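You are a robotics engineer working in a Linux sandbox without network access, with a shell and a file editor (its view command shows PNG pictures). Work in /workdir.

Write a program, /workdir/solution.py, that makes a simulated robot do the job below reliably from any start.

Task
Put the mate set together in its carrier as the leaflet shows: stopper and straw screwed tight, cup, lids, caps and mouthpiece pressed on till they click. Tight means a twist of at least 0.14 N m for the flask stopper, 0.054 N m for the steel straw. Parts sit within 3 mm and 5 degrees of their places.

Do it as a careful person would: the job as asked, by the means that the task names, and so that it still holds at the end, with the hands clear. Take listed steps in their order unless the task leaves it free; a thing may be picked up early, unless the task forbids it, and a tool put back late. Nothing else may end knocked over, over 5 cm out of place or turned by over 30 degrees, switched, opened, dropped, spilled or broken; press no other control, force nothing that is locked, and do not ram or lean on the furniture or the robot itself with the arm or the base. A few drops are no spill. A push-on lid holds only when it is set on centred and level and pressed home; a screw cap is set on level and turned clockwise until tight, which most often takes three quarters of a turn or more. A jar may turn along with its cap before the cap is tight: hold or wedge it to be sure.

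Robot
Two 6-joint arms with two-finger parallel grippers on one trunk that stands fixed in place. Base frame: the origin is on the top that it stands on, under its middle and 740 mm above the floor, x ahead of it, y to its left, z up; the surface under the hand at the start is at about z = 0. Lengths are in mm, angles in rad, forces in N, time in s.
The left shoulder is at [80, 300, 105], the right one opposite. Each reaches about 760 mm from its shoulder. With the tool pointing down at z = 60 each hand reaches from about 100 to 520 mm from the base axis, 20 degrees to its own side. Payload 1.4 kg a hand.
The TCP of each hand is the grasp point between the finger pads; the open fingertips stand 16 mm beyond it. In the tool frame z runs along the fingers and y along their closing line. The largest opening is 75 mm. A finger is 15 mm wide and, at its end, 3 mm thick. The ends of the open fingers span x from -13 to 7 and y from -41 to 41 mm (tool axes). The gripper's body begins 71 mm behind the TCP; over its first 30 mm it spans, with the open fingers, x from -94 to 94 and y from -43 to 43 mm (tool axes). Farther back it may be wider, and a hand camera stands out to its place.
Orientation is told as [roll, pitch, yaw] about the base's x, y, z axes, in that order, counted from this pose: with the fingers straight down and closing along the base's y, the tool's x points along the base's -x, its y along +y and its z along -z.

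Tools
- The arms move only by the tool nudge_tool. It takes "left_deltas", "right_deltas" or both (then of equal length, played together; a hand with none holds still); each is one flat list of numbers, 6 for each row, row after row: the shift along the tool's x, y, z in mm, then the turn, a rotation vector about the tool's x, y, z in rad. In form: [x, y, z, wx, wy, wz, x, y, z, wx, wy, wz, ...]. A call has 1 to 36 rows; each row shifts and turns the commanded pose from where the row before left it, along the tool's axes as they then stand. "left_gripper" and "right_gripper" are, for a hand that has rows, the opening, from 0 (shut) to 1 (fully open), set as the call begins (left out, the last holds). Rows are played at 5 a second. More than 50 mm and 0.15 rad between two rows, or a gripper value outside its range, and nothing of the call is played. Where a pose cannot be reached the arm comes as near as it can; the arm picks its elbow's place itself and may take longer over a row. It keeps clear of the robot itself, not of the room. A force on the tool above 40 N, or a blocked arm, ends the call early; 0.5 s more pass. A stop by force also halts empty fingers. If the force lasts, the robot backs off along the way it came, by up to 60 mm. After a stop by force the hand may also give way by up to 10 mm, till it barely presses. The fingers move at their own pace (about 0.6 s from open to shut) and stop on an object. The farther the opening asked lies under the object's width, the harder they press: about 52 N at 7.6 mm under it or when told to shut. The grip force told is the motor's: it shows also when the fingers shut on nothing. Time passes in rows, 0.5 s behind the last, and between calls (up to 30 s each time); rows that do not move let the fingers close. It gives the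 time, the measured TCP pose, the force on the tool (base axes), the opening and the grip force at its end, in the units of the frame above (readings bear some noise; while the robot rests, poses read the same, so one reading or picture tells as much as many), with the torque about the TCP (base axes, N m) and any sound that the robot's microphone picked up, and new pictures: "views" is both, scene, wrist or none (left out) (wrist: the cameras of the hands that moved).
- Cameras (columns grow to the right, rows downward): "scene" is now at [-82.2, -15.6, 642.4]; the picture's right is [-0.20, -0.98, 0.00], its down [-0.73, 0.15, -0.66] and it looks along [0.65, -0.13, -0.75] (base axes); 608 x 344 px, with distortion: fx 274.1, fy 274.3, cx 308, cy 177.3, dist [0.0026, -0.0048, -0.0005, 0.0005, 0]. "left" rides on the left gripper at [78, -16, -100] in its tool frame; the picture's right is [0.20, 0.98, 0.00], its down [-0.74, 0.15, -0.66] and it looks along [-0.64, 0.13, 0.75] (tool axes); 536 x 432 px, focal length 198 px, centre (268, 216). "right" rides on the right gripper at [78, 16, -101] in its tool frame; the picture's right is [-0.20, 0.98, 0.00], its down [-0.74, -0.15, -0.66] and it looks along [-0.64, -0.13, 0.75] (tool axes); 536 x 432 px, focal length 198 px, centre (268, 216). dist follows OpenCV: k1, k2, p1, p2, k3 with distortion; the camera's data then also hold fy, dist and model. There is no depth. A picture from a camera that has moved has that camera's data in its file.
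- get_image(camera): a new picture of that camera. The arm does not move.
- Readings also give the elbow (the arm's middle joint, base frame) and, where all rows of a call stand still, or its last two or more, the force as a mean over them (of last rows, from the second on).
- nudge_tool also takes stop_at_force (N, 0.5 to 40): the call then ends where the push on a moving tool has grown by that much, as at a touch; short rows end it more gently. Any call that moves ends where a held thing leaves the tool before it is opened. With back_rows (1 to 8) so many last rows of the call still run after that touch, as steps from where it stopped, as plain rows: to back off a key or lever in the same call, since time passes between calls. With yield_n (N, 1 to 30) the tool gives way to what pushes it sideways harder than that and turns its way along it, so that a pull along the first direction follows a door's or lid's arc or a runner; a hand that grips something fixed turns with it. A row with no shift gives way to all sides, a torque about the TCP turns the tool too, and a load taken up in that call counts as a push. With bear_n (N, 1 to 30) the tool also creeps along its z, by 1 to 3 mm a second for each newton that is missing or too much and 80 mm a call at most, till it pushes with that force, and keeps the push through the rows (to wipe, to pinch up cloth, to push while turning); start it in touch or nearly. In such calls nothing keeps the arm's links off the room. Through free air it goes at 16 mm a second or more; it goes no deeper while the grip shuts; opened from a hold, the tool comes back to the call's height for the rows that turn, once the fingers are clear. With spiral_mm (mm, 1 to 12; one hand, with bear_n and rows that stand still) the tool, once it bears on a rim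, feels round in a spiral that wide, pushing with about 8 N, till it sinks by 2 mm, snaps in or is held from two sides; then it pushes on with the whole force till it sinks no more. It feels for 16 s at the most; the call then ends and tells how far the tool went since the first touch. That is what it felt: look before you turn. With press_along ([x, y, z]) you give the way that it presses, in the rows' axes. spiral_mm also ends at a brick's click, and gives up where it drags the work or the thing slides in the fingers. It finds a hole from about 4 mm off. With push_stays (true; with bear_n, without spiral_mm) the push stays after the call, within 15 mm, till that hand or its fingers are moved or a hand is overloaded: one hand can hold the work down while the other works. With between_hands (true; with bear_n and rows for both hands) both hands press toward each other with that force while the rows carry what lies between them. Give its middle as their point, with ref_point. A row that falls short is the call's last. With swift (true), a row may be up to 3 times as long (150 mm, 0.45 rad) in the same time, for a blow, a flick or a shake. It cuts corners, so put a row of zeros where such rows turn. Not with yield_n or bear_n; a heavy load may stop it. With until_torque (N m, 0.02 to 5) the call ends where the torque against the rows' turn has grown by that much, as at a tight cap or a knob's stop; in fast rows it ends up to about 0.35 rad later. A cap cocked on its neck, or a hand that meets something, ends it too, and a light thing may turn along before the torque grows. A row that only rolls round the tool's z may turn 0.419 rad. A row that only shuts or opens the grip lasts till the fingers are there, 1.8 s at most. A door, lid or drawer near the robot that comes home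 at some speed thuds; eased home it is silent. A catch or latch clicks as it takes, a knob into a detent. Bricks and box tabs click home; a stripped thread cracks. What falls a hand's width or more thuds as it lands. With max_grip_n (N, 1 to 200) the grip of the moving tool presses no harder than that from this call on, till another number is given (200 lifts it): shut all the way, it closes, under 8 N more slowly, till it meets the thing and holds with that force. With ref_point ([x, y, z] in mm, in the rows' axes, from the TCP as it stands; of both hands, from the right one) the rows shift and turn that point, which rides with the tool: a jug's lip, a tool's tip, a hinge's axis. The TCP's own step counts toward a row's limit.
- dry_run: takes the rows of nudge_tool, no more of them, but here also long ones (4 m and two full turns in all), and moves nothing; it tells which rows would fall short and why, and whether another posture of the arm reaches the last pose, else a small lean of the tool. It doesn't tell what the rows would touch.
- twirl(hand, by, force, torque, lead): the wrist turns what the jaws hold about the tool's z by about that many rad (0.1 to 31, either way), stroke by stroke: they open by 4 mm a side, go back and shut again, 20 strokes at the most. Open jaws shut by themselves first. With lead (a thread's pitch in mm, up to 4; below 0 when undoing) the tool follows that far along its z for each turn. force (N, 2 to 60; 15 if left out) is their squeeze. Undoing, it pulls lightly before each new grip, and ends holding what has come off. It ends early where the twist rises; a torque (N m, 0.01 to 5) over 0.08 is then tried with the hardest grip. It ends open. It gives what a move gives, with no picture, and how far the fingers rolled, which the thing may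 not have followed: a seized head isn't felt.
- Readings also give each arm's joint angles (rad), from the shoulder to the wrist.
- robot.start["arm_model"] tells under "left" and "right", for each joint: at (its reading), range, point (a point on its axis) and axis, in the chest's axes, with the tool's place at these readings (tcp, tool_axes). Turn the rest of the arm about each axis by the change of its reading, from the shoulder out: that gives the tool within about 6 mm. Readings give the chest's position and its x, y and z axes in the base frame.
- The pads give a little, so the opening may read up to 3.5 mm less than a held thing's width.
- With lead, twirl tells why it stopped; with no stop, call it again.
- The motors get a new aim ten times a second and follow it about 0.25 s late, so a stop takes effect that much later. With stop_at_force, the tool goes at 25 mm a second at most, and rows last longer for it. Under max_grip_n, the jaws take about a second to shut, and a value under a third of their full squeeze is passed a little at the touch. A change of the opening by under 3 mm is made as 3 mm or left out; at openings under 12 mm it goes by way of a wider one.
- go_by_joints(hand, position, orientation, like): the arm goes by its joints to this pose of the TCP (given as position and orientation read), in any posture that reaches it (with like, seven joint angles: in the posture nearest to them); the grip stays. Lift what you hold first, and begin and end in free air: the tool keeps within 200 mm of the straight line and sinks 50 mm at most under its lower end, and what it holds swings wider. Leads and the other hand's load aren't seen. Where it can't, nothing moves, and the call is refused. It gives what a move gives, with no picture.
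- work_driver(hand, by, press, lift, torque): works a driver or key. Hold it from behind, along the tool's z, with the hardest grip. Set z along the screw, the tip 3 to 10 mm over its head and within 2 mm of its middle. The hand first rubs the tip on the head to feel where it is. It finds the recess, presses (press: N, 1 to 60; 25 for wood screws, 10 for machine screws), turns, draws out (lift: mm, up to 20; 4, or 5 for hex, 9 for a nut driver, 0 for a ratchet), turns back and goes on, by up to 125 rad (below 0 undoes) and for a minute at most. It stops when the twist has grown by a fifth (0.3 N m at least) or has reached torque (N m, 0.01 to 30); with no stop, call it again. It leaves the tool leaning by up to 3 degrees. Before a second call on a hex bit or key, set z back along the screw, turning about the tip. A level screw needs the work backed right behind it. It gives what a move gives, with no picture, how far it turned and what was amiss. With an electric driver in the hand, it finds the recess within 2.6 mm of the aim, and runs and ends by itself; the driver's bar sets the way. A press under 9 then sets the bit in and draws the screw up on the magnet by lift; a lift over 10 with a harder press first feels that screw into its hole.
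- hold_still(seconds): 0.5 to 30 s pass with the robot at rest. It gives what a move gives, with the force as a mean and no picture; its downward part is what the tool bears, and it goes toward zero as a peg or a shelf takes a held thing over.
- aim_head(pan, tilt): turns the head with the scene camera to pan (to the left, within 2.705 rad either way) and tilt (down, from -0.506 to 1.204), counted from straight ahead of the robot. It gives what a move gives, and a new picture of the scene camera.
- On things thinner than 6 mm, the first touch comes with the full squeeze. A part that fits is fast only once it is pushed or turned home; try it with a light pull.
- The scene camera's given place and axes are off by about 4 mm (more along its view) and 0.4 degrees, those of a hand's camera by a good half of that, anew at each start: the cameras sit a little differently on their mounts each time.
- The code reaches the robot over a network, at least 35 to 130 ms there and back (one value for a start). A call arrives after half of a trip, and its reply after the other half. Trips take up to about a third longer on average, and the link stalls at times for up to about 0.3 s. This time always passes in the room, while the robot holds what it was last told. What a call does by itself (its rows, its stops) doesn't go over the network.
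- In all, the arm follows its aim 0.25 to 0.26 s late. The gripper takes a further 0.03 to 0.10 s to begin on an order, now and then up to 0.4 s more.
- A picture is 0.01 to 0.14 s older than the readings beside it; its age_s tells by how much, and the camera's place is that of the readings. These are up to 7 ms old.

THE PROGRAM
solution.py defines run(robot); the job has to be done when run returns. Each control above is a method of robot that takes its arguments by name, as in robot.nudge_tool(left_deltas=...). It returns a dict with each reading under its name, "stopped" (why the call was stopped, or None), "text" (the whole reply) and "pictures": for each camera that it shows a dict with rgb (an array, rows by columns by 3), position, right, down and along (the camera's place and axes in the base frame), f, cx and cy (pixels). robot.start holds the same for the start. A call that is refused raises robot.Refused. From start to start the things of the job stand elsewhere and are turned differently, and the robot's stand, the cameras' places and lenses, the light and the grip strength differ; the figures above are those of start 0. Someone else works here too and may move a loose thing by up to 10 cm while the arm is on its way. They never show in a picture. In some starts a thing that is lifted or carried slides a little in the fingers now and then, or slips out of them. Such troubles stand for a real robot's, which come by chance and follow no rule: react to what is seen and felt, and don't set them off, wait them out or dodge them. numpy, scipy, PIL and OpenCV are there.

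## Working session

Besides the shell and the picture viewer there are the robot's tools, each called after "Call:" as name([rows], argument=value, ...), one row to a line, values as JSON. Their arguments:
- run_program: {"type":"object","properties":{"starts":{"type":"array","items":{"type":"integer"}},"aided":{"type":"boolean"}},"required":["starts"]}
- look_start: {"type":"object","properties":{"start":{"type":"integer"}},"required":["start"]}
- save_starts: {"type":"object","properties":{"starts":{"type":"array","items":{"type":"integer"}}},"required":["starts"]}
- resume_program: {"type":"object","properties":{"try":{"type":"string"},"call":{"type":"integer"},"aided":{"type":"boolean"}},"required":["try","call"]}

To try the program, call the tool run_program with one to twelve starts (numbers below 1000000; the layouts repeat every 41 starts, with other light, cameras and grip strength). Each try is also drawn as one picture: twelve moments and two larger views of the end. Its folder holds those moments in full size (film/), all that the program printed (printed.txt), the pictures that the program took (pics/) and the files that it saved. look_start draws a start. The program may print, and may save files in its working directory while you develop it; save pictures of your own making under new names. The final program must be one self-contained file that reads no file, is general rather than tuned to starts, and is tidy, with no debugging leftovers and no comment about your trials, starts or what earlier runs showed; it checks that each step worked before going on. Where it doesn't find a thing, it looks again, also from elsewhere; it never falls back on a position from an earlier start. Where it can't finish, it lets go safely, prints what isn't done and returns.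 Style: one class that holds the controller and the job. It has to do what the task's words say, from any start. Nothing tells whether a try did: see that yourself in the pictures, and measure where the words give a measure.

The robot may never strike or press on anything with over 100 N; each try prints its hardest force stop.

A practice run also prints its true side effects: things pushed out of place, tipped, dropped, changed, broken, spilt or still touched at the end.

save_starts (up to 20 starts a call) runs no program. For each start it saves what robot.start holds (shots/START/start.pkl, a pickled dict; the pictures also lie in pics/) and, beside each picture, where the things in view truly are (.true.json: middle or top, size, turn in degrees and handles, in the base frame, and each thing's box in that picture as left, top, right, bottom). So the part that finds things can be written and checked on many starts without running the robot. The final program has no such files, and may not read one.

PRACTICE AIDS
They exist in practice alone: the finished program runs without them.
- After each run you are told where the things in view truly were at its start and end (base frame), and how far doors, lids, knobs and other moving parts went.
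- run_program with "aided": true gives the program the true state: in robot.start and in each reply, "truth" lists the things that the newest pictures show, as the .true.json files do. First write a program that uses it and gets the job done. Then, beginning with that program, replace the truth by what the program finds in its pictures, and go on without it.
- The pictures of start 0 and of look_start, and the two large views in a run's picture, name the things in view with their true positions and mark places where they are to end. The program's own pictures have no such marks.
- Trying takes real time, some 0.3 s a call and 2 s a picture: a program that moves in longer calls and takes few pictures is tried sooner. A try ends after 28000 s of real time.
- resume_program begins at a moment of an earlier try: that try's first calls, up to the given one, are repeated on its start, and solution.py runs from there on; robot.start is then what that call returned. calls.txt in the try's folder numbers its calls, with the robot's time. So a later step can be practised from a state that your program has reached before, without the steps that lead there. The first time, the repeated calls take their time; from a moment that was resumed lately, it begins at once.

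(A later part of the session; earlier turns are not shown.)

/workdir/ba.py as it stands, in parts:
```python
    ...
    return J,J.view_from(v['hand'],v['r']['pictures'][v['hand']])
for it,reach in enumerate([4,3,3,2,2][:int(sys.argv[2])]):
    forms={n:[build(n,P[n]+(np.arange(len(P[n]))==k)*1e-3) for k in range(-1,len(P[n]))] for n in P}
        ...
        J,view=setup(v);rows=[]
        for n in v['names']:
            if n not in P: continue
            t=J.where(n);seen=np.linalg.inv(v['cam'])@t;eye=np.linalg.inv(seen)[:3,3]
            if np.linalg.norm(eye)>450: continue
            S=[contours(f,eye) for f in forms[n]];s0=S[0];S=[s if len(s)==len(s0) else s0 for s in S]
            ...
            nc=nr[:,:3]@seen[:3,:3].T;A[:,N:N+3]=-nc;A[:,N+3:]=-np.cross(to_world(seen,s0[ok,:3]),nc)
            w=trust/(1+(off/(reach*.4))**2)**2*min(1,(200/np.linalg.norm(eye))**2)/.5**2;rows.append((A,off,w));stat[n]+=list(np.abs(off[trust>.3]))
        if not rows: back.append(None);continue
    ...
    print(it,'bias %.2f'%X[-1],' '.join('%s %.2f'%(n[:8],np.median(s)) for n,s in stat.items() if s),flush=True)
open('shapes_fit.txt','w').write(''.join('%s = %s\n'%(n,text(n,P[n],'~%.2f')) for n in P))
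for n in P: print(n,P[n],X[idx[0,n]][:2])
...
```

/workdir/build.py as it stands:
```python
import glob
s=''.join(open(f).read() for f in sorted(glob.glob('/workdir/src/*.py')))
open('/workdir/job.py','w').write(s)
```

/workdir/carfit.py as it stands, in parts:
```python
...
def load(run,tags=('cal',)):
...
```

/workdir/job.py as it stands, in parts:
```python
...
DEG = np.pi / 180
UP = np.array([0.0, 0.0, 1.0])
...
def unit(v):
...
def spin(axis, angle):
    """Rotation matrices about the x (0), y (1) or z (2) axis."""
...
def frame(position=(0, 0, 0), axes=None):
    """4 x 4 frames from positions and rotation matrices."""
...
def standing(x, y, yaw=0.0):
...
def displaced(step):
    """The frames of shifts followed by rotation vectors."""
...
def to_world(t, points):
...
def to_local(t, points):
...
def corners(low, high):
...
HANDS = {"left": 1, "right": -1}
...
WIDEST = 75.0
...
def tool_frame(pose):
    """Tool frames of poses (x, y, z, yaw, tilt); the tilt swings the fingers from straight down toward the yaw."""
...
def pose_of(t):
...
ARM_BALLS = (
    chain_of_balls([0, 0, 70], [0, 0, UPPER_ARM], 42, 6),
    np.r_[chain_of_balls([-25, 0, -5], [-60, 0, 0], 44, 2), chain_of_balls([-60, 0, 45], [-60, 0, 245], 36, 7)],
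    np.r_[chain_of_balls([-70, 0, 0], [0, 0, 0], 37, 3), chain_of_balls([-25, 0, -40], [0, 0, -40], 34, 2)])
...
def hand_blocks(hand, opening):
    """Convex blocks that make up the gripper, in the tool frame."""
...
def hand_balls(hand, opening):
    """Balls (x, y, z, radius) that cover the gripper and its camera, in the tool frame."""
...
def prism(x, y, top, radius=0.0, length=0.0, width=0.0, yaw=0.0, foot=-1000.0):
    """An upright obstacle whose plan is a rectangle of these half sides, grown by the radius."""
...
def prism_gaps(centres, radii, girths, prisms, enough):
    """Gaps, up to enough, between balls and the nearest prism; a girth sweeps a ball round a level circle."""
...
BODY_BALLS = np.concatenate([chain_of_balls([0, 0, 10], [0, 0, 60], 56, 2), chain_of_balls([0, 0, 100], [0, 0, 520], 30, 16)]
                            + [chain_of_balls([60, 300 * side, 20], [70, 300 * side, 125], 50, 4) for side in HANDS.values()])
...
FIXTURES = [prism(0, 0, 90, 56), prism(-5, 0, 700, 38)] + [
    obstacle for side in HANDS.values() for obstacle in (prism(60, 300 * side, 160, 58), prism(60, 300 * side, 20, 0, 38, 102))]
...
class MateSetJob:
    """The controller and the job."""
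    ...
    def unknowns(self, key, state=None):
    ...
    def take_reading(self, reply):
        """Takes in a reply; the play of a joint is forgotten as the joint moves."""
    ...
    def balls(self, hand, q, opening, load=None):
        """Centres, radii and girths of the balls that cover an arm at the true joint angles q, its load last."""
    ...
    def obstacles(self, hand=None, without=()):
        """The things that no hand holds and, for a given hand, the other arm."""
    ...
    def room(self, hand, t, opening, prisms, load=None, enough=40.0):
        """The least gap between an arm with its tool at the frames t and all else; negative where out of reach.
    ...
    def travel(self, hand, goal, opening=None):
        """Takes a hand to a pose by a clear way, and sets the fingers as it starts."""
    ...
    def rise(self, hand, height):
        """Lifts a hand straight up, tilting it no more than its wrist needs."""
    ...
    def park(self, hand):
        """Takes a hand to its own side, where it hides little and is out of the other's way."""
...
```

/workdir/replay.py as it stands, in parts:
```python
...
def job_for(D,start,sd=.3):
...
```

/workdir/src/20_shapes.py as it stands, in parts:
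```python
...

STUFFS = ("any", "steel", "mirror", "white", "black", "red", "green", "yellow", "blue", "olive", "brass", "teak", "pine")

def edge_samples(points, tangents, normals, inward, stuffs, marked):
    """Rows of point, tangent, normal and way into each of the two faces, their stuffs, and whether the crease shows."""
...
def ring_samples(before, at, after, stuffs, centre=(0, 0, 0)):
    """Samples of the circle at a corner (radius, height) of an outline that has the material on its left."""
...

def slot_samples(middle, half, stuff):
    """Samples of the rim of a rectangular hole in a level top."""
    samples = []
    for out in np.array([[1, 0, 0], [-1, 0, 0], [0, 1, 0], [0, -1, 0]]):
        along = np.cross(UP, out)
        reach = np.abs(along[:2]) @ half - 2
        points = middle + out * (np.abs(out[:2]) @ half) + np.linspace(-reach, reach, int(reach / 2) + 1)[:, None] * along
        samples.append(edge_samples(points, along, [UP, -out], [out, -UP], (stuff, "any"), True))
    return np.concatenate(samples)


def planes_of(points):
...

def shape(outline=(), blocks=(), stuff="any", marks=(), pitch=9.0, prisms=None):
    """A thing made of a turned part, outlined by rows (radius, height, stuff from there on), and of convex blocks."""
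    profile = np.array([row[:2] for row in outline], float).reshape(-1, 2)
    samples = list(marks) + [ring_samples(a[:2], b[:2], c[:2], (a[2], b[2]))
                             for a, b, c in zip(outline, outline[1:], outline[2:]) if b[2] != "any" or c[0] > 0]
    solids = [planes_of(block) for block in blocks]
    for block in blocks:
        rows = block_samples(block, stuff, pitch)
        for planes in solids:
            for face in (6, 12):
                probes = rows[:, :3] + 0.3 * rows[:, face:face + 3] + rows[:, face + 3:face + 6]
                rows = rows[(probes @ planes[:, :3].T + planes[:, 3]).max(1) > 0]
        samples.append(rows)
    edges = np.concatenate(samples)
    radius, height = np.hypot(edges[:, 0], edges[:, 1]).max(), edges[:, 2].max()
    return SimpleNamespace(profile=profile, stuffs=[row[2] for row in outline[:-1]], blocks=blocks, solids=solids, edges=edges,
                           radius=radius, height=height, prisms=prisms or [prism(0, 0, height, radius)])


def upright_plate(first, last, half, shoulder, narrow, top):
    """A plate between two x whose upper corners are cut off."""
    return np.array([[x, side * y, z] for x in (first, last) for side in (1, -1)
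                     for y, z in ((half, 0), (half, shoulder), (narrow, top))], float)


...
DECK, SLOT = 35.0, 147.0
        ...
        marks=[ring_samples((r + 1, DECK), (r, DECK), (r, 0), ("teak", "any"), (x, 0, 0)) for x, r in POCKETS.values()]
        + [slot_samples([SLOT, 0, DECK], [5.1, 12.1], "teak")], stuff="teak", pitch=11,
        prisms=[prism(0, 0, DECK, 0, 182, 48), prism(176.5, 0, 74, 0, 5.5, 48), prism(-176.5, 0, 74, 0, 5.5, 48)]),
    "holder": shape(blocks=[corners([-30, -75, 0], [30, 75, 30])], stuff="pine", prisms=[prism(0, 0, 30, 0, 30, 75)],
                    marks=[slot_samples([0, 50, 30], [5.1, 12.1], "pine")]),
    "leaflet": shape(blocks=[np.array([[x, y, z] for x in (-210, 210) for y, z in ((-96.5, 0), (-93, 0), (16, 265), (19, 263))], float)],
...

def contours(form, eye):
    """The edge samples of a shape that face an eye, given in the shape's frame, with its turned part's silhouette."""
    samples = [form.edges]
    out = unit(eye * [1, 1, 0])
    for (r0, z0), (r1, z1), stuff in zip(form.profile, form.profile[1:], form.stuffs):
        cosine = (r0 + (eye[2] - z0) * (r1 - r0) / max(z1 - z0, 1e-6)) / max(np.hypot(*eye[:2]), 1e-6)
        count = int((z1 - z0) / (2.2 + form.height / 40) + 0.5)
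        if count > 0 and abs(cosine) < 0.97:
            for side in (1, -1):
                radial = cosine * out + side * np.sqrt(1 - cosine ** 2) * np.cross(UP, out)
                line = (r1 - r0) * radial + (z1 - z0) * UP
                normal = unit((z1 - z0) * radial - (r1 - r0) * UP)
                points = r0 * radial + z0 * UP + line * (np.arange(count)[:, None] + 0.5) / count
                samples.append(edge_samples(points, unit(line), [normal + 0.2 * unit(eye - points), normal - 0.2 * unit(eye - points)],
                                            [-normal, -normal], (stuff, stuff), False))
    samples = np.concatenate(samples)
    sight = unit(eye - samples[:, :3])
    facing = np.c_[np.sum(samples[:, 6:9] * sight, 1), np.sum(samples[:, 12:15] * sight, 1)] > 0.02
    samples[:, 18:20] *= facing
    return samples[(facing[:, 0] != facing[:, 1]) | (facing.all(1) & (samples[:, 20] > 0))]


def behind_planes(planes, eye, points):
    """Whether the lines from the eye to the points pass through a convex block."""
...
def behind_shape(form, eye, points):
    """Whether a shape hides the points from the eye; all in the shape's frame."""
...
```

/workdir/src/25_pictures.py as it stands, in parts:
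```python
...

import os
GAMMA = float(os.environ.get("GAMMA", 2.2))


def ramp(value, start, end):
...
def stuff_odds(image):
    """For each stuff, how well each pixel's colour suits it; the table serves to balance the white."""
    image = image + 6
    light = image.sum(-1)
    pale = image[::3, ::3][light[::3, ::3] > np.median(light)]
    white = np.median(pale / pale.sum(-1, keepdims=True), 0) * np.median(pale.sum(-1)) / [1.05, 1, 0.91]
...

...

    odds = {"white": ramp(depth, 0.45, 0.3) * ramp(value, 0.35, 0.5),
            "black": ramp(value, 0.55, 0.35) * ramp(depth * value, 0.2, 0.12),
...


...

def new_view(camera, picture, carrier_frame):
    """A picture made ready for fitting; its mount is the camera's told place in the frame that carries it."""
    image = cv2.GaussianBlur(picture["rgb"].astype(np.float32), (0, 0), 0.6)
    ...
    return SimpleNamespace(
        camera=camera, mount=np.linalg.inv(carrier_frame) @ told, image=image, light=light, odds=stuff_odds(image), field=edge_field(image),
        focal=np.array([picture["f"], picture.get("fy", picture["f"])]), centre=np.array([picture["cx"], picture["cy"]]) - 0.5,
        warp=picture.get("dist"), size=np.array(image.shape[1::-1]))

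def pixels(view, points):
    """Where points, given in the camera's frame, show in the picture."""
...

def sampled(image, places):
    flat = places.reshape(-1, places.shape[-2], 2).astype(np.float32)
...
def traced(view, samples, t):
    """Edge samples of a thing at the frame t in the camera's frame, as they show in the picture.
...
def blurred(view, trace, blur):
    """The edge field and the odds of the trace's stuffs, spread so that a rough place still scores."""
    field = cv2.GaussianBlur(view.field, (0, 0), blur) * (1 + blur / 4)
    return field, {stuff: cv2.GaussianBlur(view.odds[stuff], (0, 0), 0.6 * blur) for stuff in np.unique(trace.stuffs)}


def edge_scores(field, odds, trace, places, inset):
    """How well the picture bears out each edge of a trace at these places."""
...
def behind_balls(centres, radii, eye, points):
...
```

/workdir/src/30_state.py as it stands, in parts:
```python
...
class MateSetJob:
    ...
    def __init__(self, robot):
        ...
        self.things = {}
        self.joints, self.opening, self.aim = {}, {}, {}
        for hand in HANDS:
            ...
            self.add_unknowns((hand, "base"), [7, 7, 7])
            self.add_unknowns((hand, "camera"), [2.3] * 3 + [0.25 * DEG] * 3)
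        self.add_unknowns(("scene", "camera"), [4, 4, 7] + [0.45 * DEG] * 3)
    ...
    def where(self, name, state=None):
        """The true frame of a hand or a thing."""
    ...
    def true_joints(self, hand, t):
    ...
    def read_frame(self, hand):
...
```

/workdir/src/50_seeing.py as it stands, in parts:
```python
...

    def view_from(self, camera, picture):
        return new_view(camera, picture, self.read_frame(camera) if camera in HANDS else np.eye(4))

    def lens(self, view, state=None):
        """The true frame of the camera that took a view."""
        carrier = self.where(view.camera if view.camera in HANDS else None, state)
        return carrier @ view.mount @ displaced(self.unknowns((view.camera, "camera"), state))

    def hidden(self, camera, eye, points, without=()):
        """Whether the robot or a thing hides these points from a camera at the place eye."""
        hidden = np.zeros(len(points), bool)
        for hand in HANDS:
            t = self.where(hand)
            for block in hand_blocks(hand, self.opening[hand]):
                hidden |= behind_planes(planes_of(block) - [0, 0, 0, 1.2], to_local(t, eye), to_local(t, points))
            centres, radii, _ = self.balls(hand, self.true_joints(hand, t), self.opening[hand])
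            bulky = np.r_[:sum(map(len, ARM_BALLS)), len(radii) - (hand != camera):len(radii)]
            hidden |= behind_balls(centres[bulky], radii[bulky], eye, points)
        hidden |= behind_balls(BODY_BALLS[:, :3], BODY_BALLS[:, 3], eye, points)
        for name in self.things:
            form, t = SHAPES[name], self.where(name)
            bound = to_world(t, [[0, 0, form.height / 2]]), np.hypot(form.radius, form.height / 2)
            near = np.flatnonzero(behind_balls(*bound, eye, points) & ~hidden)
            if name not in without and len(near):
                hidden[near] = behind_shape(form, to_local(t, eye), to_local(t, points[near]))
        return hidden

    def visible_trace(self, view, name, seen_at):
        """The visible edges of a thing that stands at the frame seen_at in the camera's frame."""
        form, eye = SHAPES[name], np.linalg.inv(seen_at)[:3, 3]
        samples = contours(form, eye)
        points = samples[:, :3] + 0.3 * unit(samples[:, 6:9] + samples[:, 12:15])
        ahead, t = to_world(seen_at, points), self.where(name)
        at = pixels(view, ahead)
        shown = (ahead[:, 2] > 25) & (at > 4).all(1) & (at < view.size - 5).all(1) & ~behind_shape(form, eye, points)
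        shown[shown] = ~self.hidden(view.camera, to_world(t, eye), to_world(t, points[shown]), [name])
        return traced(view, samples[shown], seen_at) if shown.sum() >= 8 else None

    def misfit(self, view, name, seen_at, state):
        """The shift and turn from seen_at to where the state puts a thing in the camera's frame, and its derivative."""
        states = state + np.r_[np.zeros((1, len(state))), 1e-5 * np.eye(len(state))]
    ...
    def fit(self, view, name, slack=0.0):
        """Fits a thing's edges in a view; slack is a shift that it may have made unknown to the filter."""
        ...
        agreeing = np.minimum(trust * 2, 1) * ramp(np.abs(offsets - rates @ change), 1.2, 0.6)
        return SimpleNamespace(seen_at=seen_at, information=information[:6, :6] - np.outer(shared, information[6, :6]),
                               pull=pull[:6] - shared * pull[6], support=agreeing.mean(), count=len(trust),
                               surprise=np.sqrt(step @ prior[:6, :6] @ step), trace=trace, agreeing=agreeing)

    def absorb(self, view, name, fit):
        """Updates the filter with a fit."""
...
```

View /workdir/v/a.png

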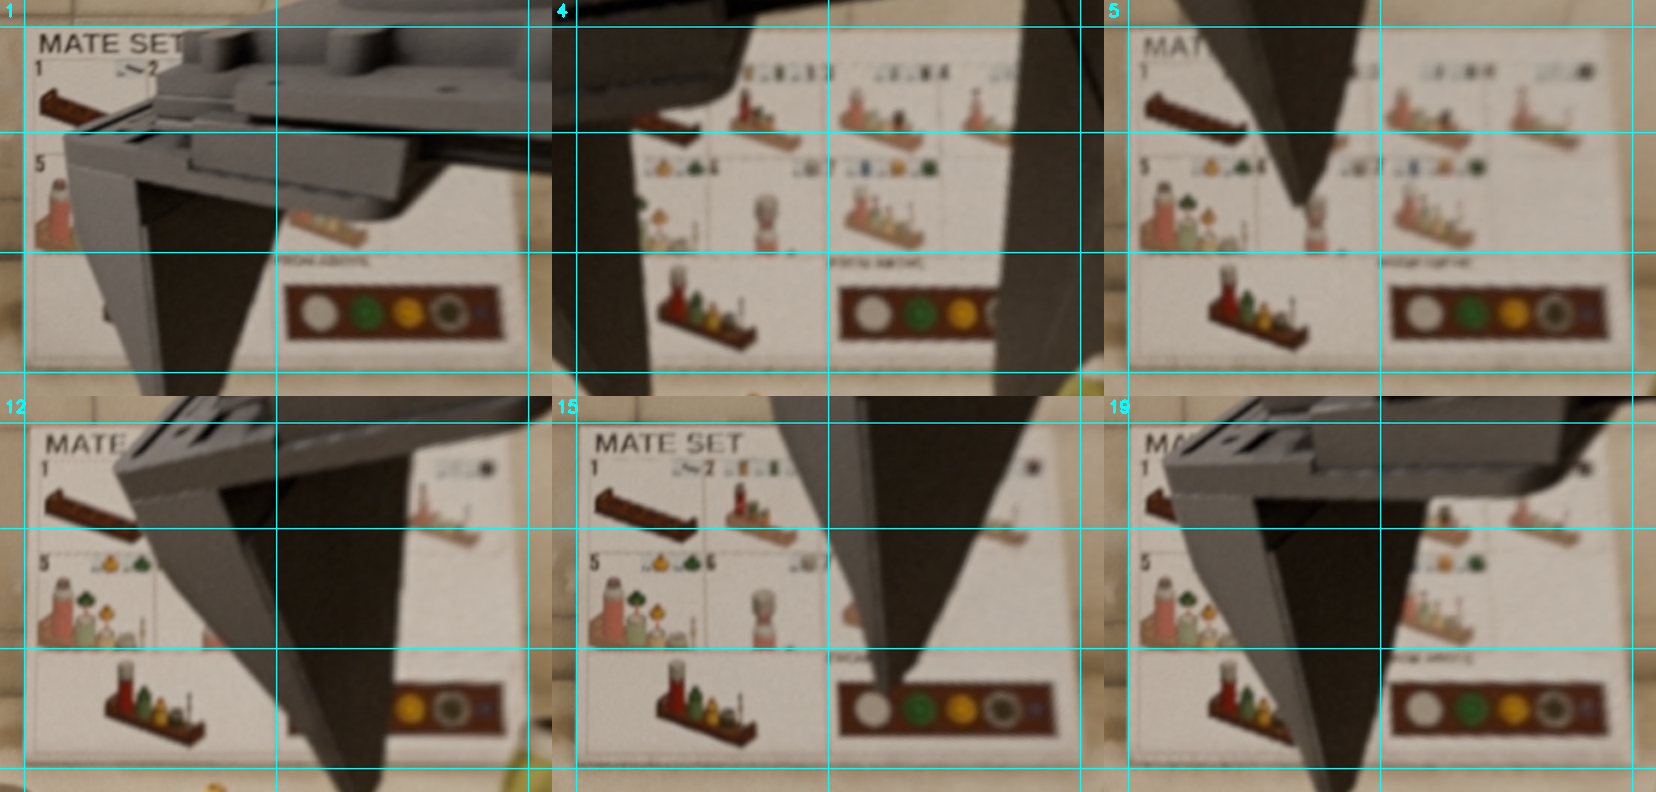

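```bash
cd /workdir; cp ba.py ba2.py; sed -i "s/for n in v\['names'\]:/for n in v['names']+['leaflet']:/; s/>450: continue/>(450 if n!='leaflet' else 700): continue/; s/min(1,(200\/np.linalg.norm(eye))\*\*2)/min(1,(300\/np.linalg.norm(eye))**2)/; s/\[4,3,3,2,2\]/[6,5,4,3,2,2]/" ba2.py
python - <<'E'
s=open('src/20_shapes.py').read()
s=s.replace('''def slot_samples(middle, half, stuff):
    """Samples of the rim of a rectangular hole in a level top."""
    samples = []
    for out in np.array([[1, 0, 0], [-1, 0, 0], [0, 1, 0], [0, -1, 0]]):
        along = np.cross(UP, out)
        reach = np.abs(along[:2]) @ half - 2
        points = middle + out * (np.abs(out[:2]) @ half) + np.linspace(-reach, reach, int(reach / 2) + 1)[:, None] * along
        samples.append(edge_samples(points, along, [UP, -out], [out, -UP], (stuff, "any"), True))
    return np.concatenate(samples)
''','''def border_samples(path, normal, stuffs, pitch):
    """Samples of a path on a face with this normal that has the first stuff on its left, the second on its right."""
    samples = []
    for a, b in zip(np.array(path[:-1], float), np.array(path[1:], float)):
        count, left = int(np.linalg.norm(b - a) / pitch), unit(np.cross(normal, b - a))
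        points = a + (b - a) * (np.arange(count)[:, None] + 1) / (count + 1)
        samples.append(edge_samples(points, unit(b - a), [normal, normal], [left, -left], stuffs, True))
    return np.concatenate(samples)


def patch_samples(t, length, width, stuffs, pitch):
    """Samples of a rectangle of these half sides in the plane of the frame t, with the first stuff inside."""
    path = to_world(t, [[x * length, y * width, 0] for x, y in ((1, 1), (-1, 1), (-1, -1), (1, -1), (1, 1))])
    return border_samples(path, t[:3, 2], stuffs, pitch)
''')
open('src/20_shapes.py','w').write(s.replace('slot_samples([SLOT, 0, DECK], [5.1, 12.1], "teak")','patch_samples(frame([SLOT, 0, DECK]), 5.4, 12.4, ("any", "teak"), 3.5)').replace('slot_samples([0, 50, 30], [5.1, 12.1], "pine")','patch_samples(frame([0, 50, 29.6]), 5.7, 12.7, ("any", "pine"), 3.5)'))
L=dict(l.strip().split(' = ',1) for l in open('shapes_fit.txt'))
import re
L['carrier']=re.sub(r'slot_samples\(\[(\S+), 0, d\], \[(\S+), (\S+)\], "teak"\)',r'patch_samples(frame([\1, 0, d]), \2, \3, ("any", "teak"), 3.5)',L['carrier'])
L['holder']=re.sub(r'slot_samples\(\[0, (\S+), d\], \[(\S+), (\S+)\], "pine"\)',r'patch_samples(frame([0, \1, d]), \2, \3, ("any", "pine"), 3.5)',L['holder'])
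L['leaflet']='shape(blocks=[to_world((t:=frame([0, ~-96.5, 1], spin(0, ~63.2 * DEG))), corners([-210, 0, -2], [210, ~296, 0]))], stuff="white", pitch=25, marks=[patch_samples(t @ frame([~100, ~51, 0]), ~92, ~23, ("teak", "white"), 9)])'
open('shapes.txt','w').write(''.join('%s = %s\n'%x for x in L.items()))
E
python build.py; OMP_NUM_THREADS=1 python ba2.py shapes.txt 6 | tail -17 | cut -c1-280; cat shapes_fit.txt | grep -E '^(leaflet|filter|mate cup)'
```

```text
5 bias -0.02 carrier 0.22 holder 0.21 flask 0.19 yerba ti 0.24 sugar ti 0.25 mate cup 0.24 filter 0.43 stopper 0.21 steel cu 0.20 green li 0.22 yellow l 0.29 green ca 0.15 yellow c 0.18 straw 0.22 mouthpie 0.11 leaflet 0.33
carrier [ 171.11   47.79   36.21  182.05   58.99   35.96   72.92 -124.8    30.08  -46.43   28.02   24.11   23.09   92.59   25.75  146.54    5.42   12.39] [ 0.15 -0.02]
holder [29.74 74.25 29.55 49.74  5.83 12.77] [-0.15 -0.1 ]
flask [ 28.73  13.86 149.58 155.81  22.33 182.77  20.28 184.6   17.68] [-0.05 -0.31]
yerba tin [27.08  5.37 43.89 75.88 93.3  99.22 24.03] [-0.43 -0.61]
sugar tin [21.97  5.61 34.67 58.51 71.73 77.26 19.81] [-0.28  0.38]
mate cup [23.71 23.69 23.84 26.88 28.27 28.16 26.09 75.42 26.5  87.33 21.3 ] [0.58 0.61]
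filter [37.91  6.91 51.45  4.08  3.45 11.25  7.69  4.93 29.29  6.  ] [0.18 0.17]
stopper [15.33 13.03 18.64 26.46 17.53 30.05  7.87] [0.31 0.  ]
steel cup [29.    3.75 47.98 25.96 52.47] [-0.31 -0.03]
green lid [ 6.04 26.82 16.25 14.56 27.99  9.43 40.03  7.39] [ 0.05 -0.28]
yellow lid [ 6.3  22.03 16.03 12.08 28.15  6.93 40.27  4.76] [0.32 0.18]
green cap [13.32 16.63] [ 0.05 -0.34]
yellow cap [11.04 16.84] [0.01 0.14]
straw [  3.95  65.26   7.18  68.78  86.95  89.92 111.7    5.91 114.77 127.48] [ 0.28 -0.17]
mouthpiece [ 6.71 16.15  4.98 23.91  1.77] [0.27 0.51]
leaflet [-94.31  63.2  294.88 101.13  48.06  92.    24.17] [-0.29 -0.31]
mate cup = shape([(0, 0, "olive"), (~23.71, 0, "olive"), (~23.69, 12, "olive"), (~23.84, 24, "olive"), (~26.88, 36, "olive"), (~28.27, 48, "olive"), (~28.16, 60, "olive"), (~26.09, ~75.42, "steel"), ((b:=~26.50), (h:=~87.33) - 2, "steel"), (b - 2, h, "steel"), ((i:=~21.30), h, "mirror"), (i, 30, "any"), (0, 30)])
filter = shape([(0, (z:=~37.91), "steel"), ((r:=~6.91), z, "steel"), (r, (h:=~51.45) - .8, "steel"), (r - .8, h, "steel"), ((i:=~4.08), h, "black"), (i, 42, "any"), (0, 42)], blocks=[np.array([[s * t, u * y, k] for t, w, a, b, c, d in [(~3.45, ~11.25, ~7.69, ~4.93, ~29.29, ~6.00)] for s in (1, -1) for u in (1, -1) for y, k in ((a, 0), (w, b), (w, c), (d, z))])], stuff="steel", pitch=4)
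leaflet = shape(blocks=[to_world((t:=frame([0, ~-94.31, 1], spin(0, ~63.20 * DEG))), corners([-210, 0, -2], [210, ~294.88, 0]))], stuff="white", pitch=25, marks=[patch_samples(t @ frame([~101.13, ~48.06, 0]), ~92.00, ~24.17, ("teak", "white"), 9)])
```

```bash
cd /workdir; python - <<'E'
s=open('src/20_shapes.py').read()
a=s.index('def upright_plate');b=s.index('def contours')
s=s[:a]+'''def plate(planes, outline):
    """The corners of an upright plate at these x, with an outline of rows (half width, height)."""
    return np.array([[x, side * y, z] for x in planes for side in (1, -1) for y, z in outline], float)


def tin(colour, radius, height, label, bore):
    return shape([(0, 0, "steel"), (radius, 0, "steel"), (radius, 5.5, colour), (radius, label[0], "white"),
                  (radius, label[1], colour), (radius, height - 6, "steel"), (radius, height - 1.2, "steel"),
                  (radius - 1, height - 0.2, "steel"), (bore + 0.7, height - 0.2, "steel"), (bore, height - 1.2, "mirror"),
                  (bore, height - 20, "any"), (0, height - 20)], probe=(colour, radius, 0, 20))


def lid(colour, radius, shoulder, spout):
    return shape([(0, 0, colour), (radius - 3.5, 0, colour), (radius - 3.5, 6, colour), (radius, 6, colour), (radius, 16.1, colour),
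                  (shoulder, 28.1, colour), (spout, 28.1, colour), (spout, 39.2, colour), (spout - 1, 40.2, colour),
                  (spout - 2.1, 40.2, "any"), (spout - 2.1, 25, "any"), (0, 25)], probe=(colour, 0, 0, 16))


def cap(colour, radius):
    return shape([(0, 0, colour), (radius, 0, colour), (radius, 15.3, colour), (radius - 1.5, 16.8, colour), (0, 16.8)],
                 probe=(colour, 0, 0, 9))


def open_fingers(side):
    """The outline of the open fingers as their own camera sees it."""
    lines = [([[-4.3, -36.6, 12.9], [-28.3, -37.5, -14.1], [-43.3, -38.1, -33.1]], -1),
             ([[7.7, -39.8, 9.9], [7.7, -43.9, -13.1], [8.7, -57.2, -48.1]], 1),
             ([[-4.3, 36.7, 12.9], [-28.3, 37.7, -14.1], [-43.3, 38.7, -33.1]], 1),
             ([[7.7, 40.1, 9.9], [7.7, 44.2, -13.1], [8.7, 57.8, -48.1]], -1)]
    marks = []
    for line, way in lines:
        line, inward = np.multiply(line, [1, -side, 1]), [0, -side * way, 0]
        marks += [edge_samples(np.linspace(a, b, 12)[1:-1], unit(b - a), [[1, 0, 0], [-1, 0, 0]], [inward] * 2, ["steel"] * 2, False)
                  for a, b in zip(line, line[1:])]
    return shape(marks=marks)


DECK, SLOT = 36.1, 146.5
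POCKETS = {"flask": (-124.8, 30.1), "yerba tin": (-46.4, 28.0), "sugar tin": (24.1, 23.1), "mate cup": (92.6, 25.7)}
SHEET = frame([0, -94.5, 1], spin(0, 63.2 * DEG))
SHAPES = {
    "carrier": shape(
        blocks=[corners([-171, -47.8, 0], [171, 47.8, DECK])]
        + [plate((171 * end, 182 * end), [(47.8, 0), (47.8, 59), (36, 73)]) for end in (1, -1)],
        marks=[ring_samples((r + 1, DECK), (r, DECK), (r, 0), ("teak", "any"), (x, 0, 0)) for x, r in POCKETS.values()]
        + [patch_samples(frame([SLOT, 0, DECK]), 5.4, 12.4, ("any", "teak"), 3.5)],
        stuff="teak", pitch=11, probe=("teak", 0, 0, 25),
        prisms=[prism(0, 0, DECK, 0, 182, 48), prism(176.5, 0, 74, 0, 5.5, 48), prism(-176.5, 0, 74, 0, 5.5, 48)]),
    "leaflet": shape(
        blocks=[to_world(SHEET, corners([-210, 0, -2], [210, 295, 0]))], stuff="white", pitch=30, probe=("teak", 101, -73, 44),
        marks=[patch_samples(SHEET @ frame([101, 48, 0]), 92, 24, ("teak", "white"), 9)],
        prisms=[prism(0, 0.25 * z, z + 30, 0, 210, 97 - 0.25 * z) for z in range(0, 260, 30)]),
    "holder": shape(
        blocks=[corners([-29.8, -74.4, 0], [29.8, 74.4, 29.6])], stuff="pine", probe=("pine", 0, 0, 22),
        marks=[patch_samples(frame([0, 49.8, 29.6]), 5.8, 12.8, ("black", "pine"), 3)], prisms=[prism(0, 0, 30, 0, 30, 75)]),
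    "flask": shape(
        [(0, 0, "steel"), (28.8, 0, "steel"), (28.8, 13.9, "red"), (28.8, 149.6, "steel"), (28.8, 155.8, "steel"),
         (22.4, 155.8, "steel"), (22.4, 182.8, "steel"), (20.4, 184.7, "steel"), (17, 184.7, "mirror"), (17, 150, "any"), (0, 150)],
        probe=("red", 29, 0, 70)),
    "yerba tin": tin("green", 27, 99.5, (44, 76), 24),
    "sugar tin": tin("yellow", 22, 77.6, (34.6, 58.5), 19.6),
    "mate cup": shape(
        [(0, 0, "olive"), (23.7, 0, "olive"), (23.8, 24, "olive"), (26.9, 36, "olive"), (28.3, 48, "olive"), (28.2, 60, "olive"),
         (26.2, 75.4, "steel"), (26.5, 85.4, "steel"), (24.5, 87.4, "steel"), (21.3, 87.4, "mirror"), (21.3, 30, "any"), (0, 30)],
        probe=("olive", 27, 0, 45)),
    "green lid": lid("green", 26.9, 14.6, 9.45),
    "yellow lid": lid("yellow", 22, 12.1, 6.95),
    "stopper": shape(
        [(0, 0, "black"), (15.3, 0, "black"), (15.3, 13, "black"), (18.7, 13, "black"), (18.7, 26.5, "black"), (17.5, 30, "black"),
         (7.9, 30, "red"), (7.9, 30.6, "red"), (0, 30.6)], probe=("red", 0, 0, 30)),
    "green cap": cap("green", 13.35),
    "yellow cap": cap("yellow", 11),
    "steel cup": shape([(0, 0, "black"), (29, 0, "black"), (29, 3.8, "steel"), (29, 48.2, "steel"), (26, 52.6, "mirror"), (0, 52.6)],
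                       probe=("dim", 0, 0, 45)),
    "filter": shape(
        [(0, 38, "steel"), (6.95, 38, "steel"), (6.95, 50.8, "steel"), (6.1, 51.6, "steel"), (4.05, 51.6, "black"), (4.05, 42, "any"), (0, 42)],
        blocks=[np.r_[plate((-3.2, 3.2), [(7.7, 0), (11.3, 4.9), (11.3, 29.5), (6, 38)]),
                      plate((-4.2, 4.2), [(7.2, 1), (10.3, 5.2), (10.3, 29.2), (5.5, 37)])]],
        stuff="steel", pitch=4, probe=("dim", 0, 0, 48)),
    "straw": shape(
        [(0, 0, "steel"), (3.95, 0, "steel"), (3.95, 65.3, "brass"), (7.2, 68.8, "brass"), (7.2, 86.9, "brass"), (3.95, 89.9, "steel"),
         (3.95, 111.7, "brass"), (5.9, 111.7, "brass"), (5.9, 114.8, "brass"), (3.95, 114.8, "steel"), (3.95, 126.5, "steel"),
         (3, 127.5, "steel"), (0, 127.5)]),
    "mouthpiece": shape([(0, 0, "blue"), (6.75, 0, "blue"), (6.75, 16.1, "blue"), (5, 24, "blue"), (1.8, 24, "any"), (1.8, 18, "any"), (0, 18)],
                        probe=("blue", 0, 0, 12)),
    **{hand: open_fingers(side) for hand, side in HANDS.items()}}


'''+s[b:]
s=s.replace('pitch=9.0, prisms=None):','pitch=9.0, prisms=None, probe=None):').replace('radius=radius, height=height, prisms','radius=radius, height=height, probe=probe, prisms')
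s=s.replace('"brass", "teak", "pine")','"brass", "teak", "pine", "dim")')
open('src/20_shapes.py','w').write(s)
s=open('src/25_pictures.py').read()
s=s.replace('import os\nGAMMA = float(os.environ.get("GAMMA", 2.2))\n','GAMMA = 2.2\n')
s=s.replace('''    odds = {"white"''','''    table = cv2.medianBlur((100 * value).clip(0, 255).astype(np.uint8), 61) / 100 + 0.01
    odds = {"dim": ramp(value / table, 0.95, 0.6),
            "white"''')
open('src/25_pictures.py','w').write(s)
s=open('src/30_state.py').read()
s=s.replace('[2.3] * 3 + [0.25 * DEG] * 3','[1.7, 1.7, 2.9] + [0.18 * DEG] * 3').replace('self.joints, self.opening, self.aim = {}, {}, {}','self.joints, self.opening, self.aim, self.mounts = {}, {}, {}, {}')
open('src/30_state.py','w').write(s)
s=open('src/50_seeing.py').read()
s=s.replace('''        return new_view(camera, picture, self.read_frame(camera) if camera in HANDS else np.eye(4))
''','''        view = new_view(camera, picture)
        if camera in HANDS:
            view.mount = self.mounts.setdefault(camera, np.linalg.inv(self.read_frame(camera)) @ view.mount)
        return view
''')
s=s.replace('''        shown[shown] = ~self.hidden(''','''        if name not in HANDS:
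            shown[shown] = ~self.hidden(''')
open('src/50_seeing.py','w').write(s)
s=open('src/25_pictures.py').read()
s=s.replace('def new_view(camera, picture, carrier_frame):','def new_view(camera, picture):').replace('mount=np.linalg.inv(carrier_frame) @ told','mount=told').replace("its mount is the camera's told place in the frame that carries it","its mount is the camera's told place")
open('src/25_pictures.py','w').write(s)
E
python build.py; cat > t1.py <<'E'
from replay import *
for s in range(43):
    D=dict(start=pickle.load(open(f'shots/{s}/start.pkl','rb')));J,T=job_for(D,s);o=[]
    for h in HANDS:
        p=pose_of(J.where(h));pr=J.obstacles(h);r0=J.room(h,tool_frame([p]),75,pr,enough=99)[0]
        pose=p.copy();poses=[]
        for z in np.arange(pose[2] + 12, 250, 12):
            options = np.tile(pose, (40, 1));options[:, 2], options[:, 4] = z, pose[4] + np.arange(40) * 0.03
            ok = J.room(h, tool_frame(options), WIDEST, []) > 3
            if ok.any(): pose = options[np.argmax(ok)];poses.append(pose)
        c,r,g=J.balls(h,J.true_joints(h,tool_frame(poses)),75);c0,_,_=J.balls(h,J.true_joints(h,tool_frame(p)),75)
        o.append('%s %4.0f %4.0f tilt %.2f'%(p[:3].round(),prism_gaps(c0,r,g,pr,99).min(),prism_gaps(c,r,g,pr,99).min(),pose[4]))
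        f=J.fit(J.view_from(h,D['start']['pictures'][h]),h);o.append('%.2f %.1f'%(f.support,f.surprise))
    print(s,*o)
E
python t1.py
```

```text
0 [398. 297. 109.]   99   99 tilt 0.35 0.99 0.8 [ 397. -297.  122.]   18   30 tilt 0.34 1.00 2.4
1 [384. 222. 143.]   19   26 tilt 0.33 0.98 1.4 [ 245. -493.  123.]   99   99 tilt 0.48 1.00 1.1
2 [397. 297. 117.]   33   44 tilt 0.38 1.00 1.3 [ 397. -296.  122.]   28   40 tilt 0.34 1.00 1.9
3 [396. 297. 117.]   28   30 tilt 0.37 1.00 2.0 [ 397. -297.  122.]   36   38 tilt 0.33 1.00 1.2
4 [388. 221. 122.]   40   42 tilt 0.35 0.99 2.0 [ 394. -297.  126.]   82   89 tilt 0.36 0.98 1.6
5 [395. 297. 120.]   99   99 tilt 0.34 1.00 1.5 [ 189. -628.  121.]   99   99 tilt 0.84 0.99 1.6
6 [398. 297. 117.]   62   67 tilt 0.38 0.98 3.3 [ 392. -296.  127.]   40   48 tilt 0.36 1.00 2.0
7 [397. 296. 129.]   13   25 tilt 0.37 0.91 0.4 [ 392. -299.  128.]   -3   -1 tilt 0.36 1.00 1.6
8 [235. 497. 126.]   99   99 tilt 0.52 1.00 1.7 [ 393. -297.  126.]   40   46 tilt 0.36 1.00 1.5
9 [396. 297. 124.]    9   21 tilt 0.34 0.99 2.3 [ 399. -296.  128.]   81   88 tilt 0.37 0.96 1.1
10 [397. 296. 105.]   37   38 tilt 0.38 0.99 1.0 [ 397. -297.  122.]   36   36 tilt 0.34 0.96 2.1
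11 [397. 297. 124.]   68   80 tilt 0.34 1.00 1.2 [ 161. -541.  128.]   99   99 tilt 0.42 0.99 1.0
12 [395. 296. 117.]   78   89 tilt 0.37 1.00 2.7 [ 194. -526.  122.]   26   36 tilt 0.62 0.95 2.2
13 [397. 296. 128.]   28   36 tilt 0.37 1.00 2.1 [ 397. -297.  126.]   26   28 tilt 0.35 0.97 1.3
14 [387. 221. 137.]    7   12 tilt 0.37 0.99 1.1 [ 397. -297.  122.]   41   46 tilt 0.34 0.93 2.1
15 [396. 296. 117.]   55   61 tilt 0.37 0.98 1.3 [ 396. -296.  122.]   29   29 tilt 0.33 1.00 2.1
16 [397. 297. 116.]   49   49 tilt 0.38 0.99 1.3 [ 397. -296.  122.]   86   92 tilt 0.33 1.00 1.9
17 [398. 297. 118.]   33   37 tilt 0.32 0.99 1.3 [ 194. -626.  121.]   61   60 tilt 0.74 0.99 1.7
18 [396. 297. 117.]   13   25 tilt 0.37 1.00 0.8 [ 397. -297.  122.]   29   41 tilt 0.33 0.99 0.3
19 [398. 297. 105.]   30   35 tilt 0.38 1.00 1.1 [ 181. -533.  122.]   44   53 tilt 0.57 1.00 2.5
20 [397. 296. 117.]   73   81 tilt 0.38 1.00 1.8 [ 179. -532.  122.]   46   56 tilt 0.62 0.98 1.1
21 [396. 297. 116.]   61   71 tilt 0.37 0.96 1.3 [ 397. -296.  122.]   28   40 tilt 0.33 1.00 2.2
22 [244. 491. 110.]   18   19 tilt 0.47 1.00 2.3 [ 397. -296.  122.]   47   53 tilt 0.34 0.99 2.7
23 [395. 296. 117.]   82   90 tilt 0.37 1.00 0.8 [ 189. -628.  121.]   96   99 tilt 0.84 1.00 0.9
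24 [397. 297. 107.]   75   85 tilt 0.35 0.99 0.5 [ 181. -533.  122.]   32   43 tilt 0.57 1.00 1.2
25 [398. 297. 118.]   96   99 tilt 0.32 0.99 1.9 [ 204. -520.  122.]   99   99 tilt 0.69 0.97 1.5
26 [399. 296. 116.]   71   83 tilt 0.38 0.97 3.0 [ 396. -297.  122.]   33   33 tilt 0.33 0.99 0.9
27 [396. 297. 120.]   34   38 tilt 0.34 1.00 1.5 [ 396. -296.  126.]    4    6 tilt 0.34 0.97 0.8
28 [399. 297. 124.]    8   20 tilt 0.35 0.99 0.9 [ 233. -496.  123.]   49   55 tilt 0.50 1.00 2.6
29 [398. 299. 115.]    8    7 tilt 0.36 0.65 1.3 [ 393. -297.  125.]   23   23 tilt 0.36 1.00 0.5
30 [397. 297. 116.]   -2   -2 tilt 0.37 0.73 1.2 [ 393. -297.  124.]   20   32 tilt 0.35 0.99 1.3
31 [392. 296. 117.]   68   74 tilt 0.36 1.00 2.4 [ 396. -297.  122.]    9   16 tilt 0.33 0.97 0.8
32 [397. 297. 117.]   99   99 tilt 0.37 1.00 1.9 [ 189. -628.  121.]   93   99 tilt 0.84 1.00 1.5
33 [397. 296. 117.]   43   49 tilt 0.38 0.99 0.5 [ 259. -478.  125.]   88   96 tilt 0.44 1.00 2.1
34 [387. 220. 123.]   38   42 tilt 0.35 0.99 1.1 [ 398. -297.  125.]    7    8 tilt 0.35 1.00 2.0
35 [387. 221. 136.]    4    4 tilt 0.37 0.97 2.0 [ 397. -297.  122.]   41   46 tilt 0.33 0.96 0.7
36 [398. 296. 120.]   22   22 tilt 0.35 1.00 1.3 [ 397. -297.  114.]   33   43 tilt 0.34 1.00 2.1
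37 [295. 568. 116.]   44   45 tilt 0.54 0.99 1.7 [ 397. -297.  122.]   65   77 tilt 0.33 1.00 1.4
38 [388. 221. 122.]   39   42 tilt 0.35 1.00 1.0 [ 395. -297.  127.]   28   28 tilt 0.36 0.99 1.3
39 [389. 220. 116.]   60   72 tilt 0.38 0.99 1.0 [ 189. -628.  124.]   95   99 tilt 0.93 1.00 1.0
40 [387. 221. 126.]    4    9 tilt 0.38 1.00 1.2 [ 217. -512.  122.]   40   47 tilt 0.59 0.97 2.2
41 [398. 296. 108.]   99   99 tilt 0.35 0.99 1.4 [ 397. -297.  122.]   18   30 tilt 0.34 0.97 1.4
42 [384. 222. 143.]   19   26 tilt 0.33 0.98 1.4 [ 245. -493.  124.]   99   99 tilt 0.48 1.00 0.7
```

```bash
cd /workdir; python - <<'E'
s=open('src/50_seeing.py').read()
a=s.index('    def view_from');b=s.index('    def visible_trace')
s=s[:a]+'''    def view_from(self, camera, picture):
        """A view, with the robot's parts as they stand in its way."""
        view = new_view(camera, picture)
        if camera in HANDS:
            view.mount = self.mounts.setdefault(camera, np.linalg.inv(self.read_frame(camera)) @ view.mount)
        self.pin(view)
        return view

    def pin(self, view):
        """Notes in a view where its camera and the robot's parts are now thought to be."""
        view.lens = self.lens(view)
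        view.blocks, view.balls = self.robot_solids(view.camera)

    def lens(self, view, state=None):
        """The true frame of the camera that took a view."""
        carrier = self.where(view.camera if view.camera in HANDS else None, state)
        return carrier @ view.mount @ displaced(self.unknowns((view.camera, "camera"), state))

    def robot_solids(self, camera):
        """The planes of the grippers' blocks and the balls of the robot's other parts that may hide things from a camera."""
        blocks, balls = [], [BODY_BALLS]
        for hand in HANDS:
            t = self.where(hand)
            blocks += [planes_of(to_world(t, block)) - [0, 0, 0, 1.2] for block in hand_blocks(hand, self.opening[hand])]
            centres, radii, _ = self.balls(hand, self.true_joints(hand, t), self.opening[hand])
            count = len(hand_balls(hand, 0)) + sum(map(len, ARM_BALLS))
            balls.append(np.c_[centres, radii][np.r_[:sum(map(len, ARM_BALLS)), count - (hand != camera):count]])
        return blocks, np.concatenate(balls)

    def hidden(self, solids, eye, points, without=()):
        """Whether the robot's solids or the things hide these points from the place eye."""
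        hidden = behind_balls(solids[1][:, :3], solids[1][:, 3], eye, points)
        for planes in solids[0]:
            hidden |= behind_planes(planes, eye, points)
        for name in self.things:
            form, t = SHAPES[name], self.where(name)
            bound = to_world(t, [[0, 0, form.height / 2]]), np.hypot(form.radius, form.height / 2)
            near = np.flatnonzero(behind_balls(*bound, eye, points) & ~hidden)
            if name not in without and len(near):
                hidden[near] = behind_shape(form, to_local(t, eye), to_local(t, points[near]))
        return hidden

    def visible_samples(self, view, name, seen_at, t):
        """The edge samples that show of a thing at the frame t, which is seen_at in the camera's frame."""
        form, eye = SHAPES[name], np.linalg.inv(seen_at)[:3, 3]
        samples = contours(form, eye)
        points = samples[:, :3] + 0.3 * unit(samples[:, 6:9] + samples[:, 12:15])
        shown = in_picture(view, to_world(seen_at, points)) & ~behind_shape(form, eye, points)
        if name not in HANDS:
            shown[shown] = ~self.hidden((view.blocks, view.balls), to_world(t, eye), to_world(t, points[shown]), [name])
        return samples[shown]

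'''+s[b:]
a=s.index('    def visible_trace');b=s.index('    def misfit')
s=s[:a]+'''    def visible_trace(self, view, name, seen_at):
        samples = self.visible_samples(view, name, seen_at, self.where(name))
        return traced(view, samples, seen_at) if len(samples) >= 8 else None

'''+s[b:]
s+='''    def observe(self, view, names=None):
        """Fits the things in a view, the plainest first, and takes in the fits that are borne out."""
        def plainness(name):
            return SHAPES[name].radius * SHAPES[name].height / np.sum((self.where(name) - view.lens)[:3, 3] ** 2)

        fits = {}
        for name in names or sorted(self.things, key=plainness, reverse=True):
            fit = fits[name] = self.fit(view, name)
            if fit and fit.good:
                self.absorb(view, name, fit)
                self.pin(view)
        return {name: fit for name, fit in fits.items() if fit}

    def likely_places(self, name, views, around, count):
        """Places on the table where the views show a thing's colour at the height where it has it."""
        form, pitch = SHAPES[name], 4.0
        stuff, out, _, height = form.probe
        grid = np.stack(np.meshgrid(np.arange(20, 780, pitch), np.arange(-800, 800, pitch)), -1)
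        votes = np.zeros(grid.shape[:2], np.float32)
        for view in views:
            eye = view.lens[:3, 3]
            points = np.dstack([grid + (0 if form.blocks else out) * unit(eye[:2] - grid), np.full(votes.shape, height)])
            ahead = to_local(view.lens, points)
            odds = sampled(view.odds[STUFFS.index(stuff)], pixels(view, ahead)) * in_picture(view, ahead)
            shown = odds > 0.1
            shown[shown] = ~self.hidden((view.blocks, view.balls), eye, points[shown], [name])
            votes += odds * shown
        size = min(form.radius, 50) / pitch
        votes = cv2.GaussianBlur(votes, (0, 0), 0.5 * size) - 0.6 * cv2.GaussianBlur(votes, (0, 0), 1.5 * size)
        gaps = prism_gaps(np.dstack([grid, np.full(votes.shape, 5)]), 0, 0, self.obstacles(without=[name]) + FIXTURES, 50)
        votes[gaps < 0.6 * min(form.radius, 30)] = 0
        if around is not None:
            votes[np.linalg.norm(grid - around[:2], axis=-1) > around[2]] = 0
        peaks = (votes >= cv2.dilate(votes, np.ones((2 * int(size) + 3,) * 2))) & (votes > 0.03)
        return grid[peaks][np.argsort(-votes[peaks])[:count]]

    def best_shift(self, name, views, t, pitch, blur):
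        """The score and the frame of the best level shift of a thing from the frame t, judged in all views."""
        shifts = np.c_[np.mgrid[-4:5, -4:5].reshape(2, -1).T * pitch, np.zeros(81)]
        total, weight = np.zeros(81), 0.7
        for view in views:
            seen_at = np.linalg.inv(view.lens) @ t
            samples = self.visible_samples(view, name, seen_at, t)
            if len(samples) >= 8:
                share = min(len(samples) / (0.4 * len(SHAPES[name].edges)), 1)
                samples = samples[::len(samples) // 70 + 1]
                trace = traced(view, samples, seen_at)
                places = pixels(view, to_local(view.lens, to_world(t, samples[:, :3]) + shifts[:, None]))
                total += share * edge_scores(*blurred(view, trace, blur), trace, places, 0.5 + blur).mean(1)
                weight += share
        return total.max() / weight, frame(shifts[np.argmax(total)]) @ t

    def candidates(self, name, views, around=None):
        """Scores and frames of the places where the views may show a thing standing on the table, the best first."""
        form, found = SHAPES[name], []
        pivot = np.r_[form.probe[1:3] if form.blocks else (0, 0), 0]
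        turn = 0.3 if form.radius < 50 else 14 / form.radius
        yaws = np.arange(*YAWS.get(name, (0, turn)), turn)
        for place in self.likely_places(name, views, around, 2 if form.radius > 50 else 6):
            pitch = np.clip(form.radius / 6, 2.5, 9)
            _, t = self.best_shift(name, views, standing(*place), pitch, 1.5) if form.radius < 50 else (0, standing(*place))
            rough = [self.best_shift(name, views[:3] if form.radius > 50 else views, t @ standing(0, 0, yaw) @ frame(-pivot), pitch,
                                     pitch / 3) for yaw in yaws]
            for _, t in sorted(rough, key=lambda pair: -pair[0])[:1 + 2 * (len(yaws) > 20)]:
                found += [max((self.best_shift(name, views, t @ standing(0, 0, turn * part), pitch / 3, 0.9)
                               for part in ((-0.5, -0.25, 0, 0.25, 0.5) if form.blocks else (0,))), key=lambda pair: pair[0])]
        return sorted(found, key=lambda pair: -pair[0])

'''
s=s.replace('''        return SimpleNamespace(seen_at=seen_at, information=information[:6, :6] - np.outer(shared, information[6, :6]),
                               pull=pull[:6] - shared * pull[6], support=agreeing.mean(), count=len(trust),
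                               surprise=np.sqrt(step @ prior[:6, :6] @ step), trace=trace, agreeing=agreeing)''','''        surprise = np.sqrt(step @ prior[:6, :6] @ step)
        return SimpleNamespace(seen_at=seen_at, information=information[:6, :6] - np.outer(shared, information[6, :6]),
                               pull=pull[:6] - shared * pull[6], support=agreeing.mean(), count=len(trust),
                               good=agreeing.mean() > 0.5 + 2 / len(trust) and surprise < 5,
                               surprise=surprise, trace=trace, agreeing=agreeing)''')
open('src/50_seeing.py','w').write(s)
s=open('src/25_pictures.py').read()
s=s.replace('''def sampled(''','''def in_picture(view, points):
    at = pixels(view, points)
    return (points[..., 2] > 25) & (at > 4).all(-1) & (at < view.size - 5).all(-1)


def sampled(''')
s=s.replace('''    field = cv2.GaussianBlur(view.field, (0, 0), blur) * (1 + blur / 4)
    return field, {stuff: cv2.GaussianBlur(view.odds[stuff], (0, 0), 0.6 * blur) for stuff in np.unique(trace.stuffs)}
''','''    blur = 1.35 ** round(np.log(blur) / np.log(1.35))
    if view.spread.get("blur") != blur:
        view.spread = {"blur": blur, "field": cv2.GaussianBlur(view.field, (0, 0), blur) * (1 + blur / 4)}
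    for stuff in set(trace.stuffs.ravel()) - set(view.spread):
        view.spread[stuff] = cv2.GaussianBlur(view.odds[stuff], (0, 0), 0.6 * blur)
    return view.spread["field"], view.spread
''').replace('warp=picture.get("dist"),','warp=picture.get("dist"), spread={},')
open('src/25_pictures.py','w').write(s)
s=open('src/20_shapes.py').read()
s=s.replace('SHEET = frame','YAWS = {"carrier": (0, 2 * np.pi), "holder": (0, 2 * np.pi), "leaflet": (-2.1, -1.0), "filter": (0, np.pi)}\nSHEET = frame')
open('src/20_shapes.py','w').write(s)
E
python build.py
cat > solution.py <<'E'
import sys
sys.path.insert(0,'/workdir')
from devjob import *
def run(robot):
    J=MateSetJob(robot);log=[dict(tag='start',r=robot.start,cams=['left','right','scene'])];t0=time.time()
    def head(p):
        r=J.take_reading(robot.aim_head(pan=p,tilt=.9));log.append(dict(tag='head',r=r,cams=['scene']))
    def wrist(h):
        r=J.take_reading(robot.nudge_tool(**{h+'_deltas':[0]*6},views='wrist'));log.append(dict(tag='wrist',r=r,cams=[h]))
    for h,s in HANDS.items():
        J.rise(h,240);J.travel(h,[300,230*s,260,0,.55])
    for p in(-.75,.75): head(p)
    for h in HANDS: J.park(h)
    for p in(.45,0,-.45): head(p)
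    for h,s in HANDS.items():
        for pose in([290,480*s,250,.55*s,.5],[330,330*s,250,-.5*s,.5],[330,90*s,250,-1.3*s,.55],[400,200*s,250,.5*s,.5]):
            try: J.travel(h,pose)
            except Setback as e: print(e,pose);continue
            wrist(h)
        J.park(h)
    print(time.time()-t0)
    pickle.dump(dict(start=robot.start,log=log),open('log.pkl','wb'))
E
python - <<'E'
from replay import *
D=dict(start=pickle.load(open(f'shots/0/start.pkl','rb')));J,T=job_for(D,0)
for h,s in HANDS.items():
    print(J.room(h,tool_frame([[300,230*s,260,0,.55],[290,480*s,250,.55*s,.5],[330,330*s,250,-.5*s,.5],[330,90*s,250,-1.3*s,.55],[400,200*s,250,.5*s,.5]]),75,[]))
E
```

```text
[40.   40.   22.47 34.93  0.25]
[40.   40.   22.47 34.93  0.25]
```

```bash
cd /workdir; sed -i 's/\[400,200\*s,250,.5\*s,.5\]/[380,220*s,250,.35*s,.62]/' solution.py
```

```text
(no output)
```

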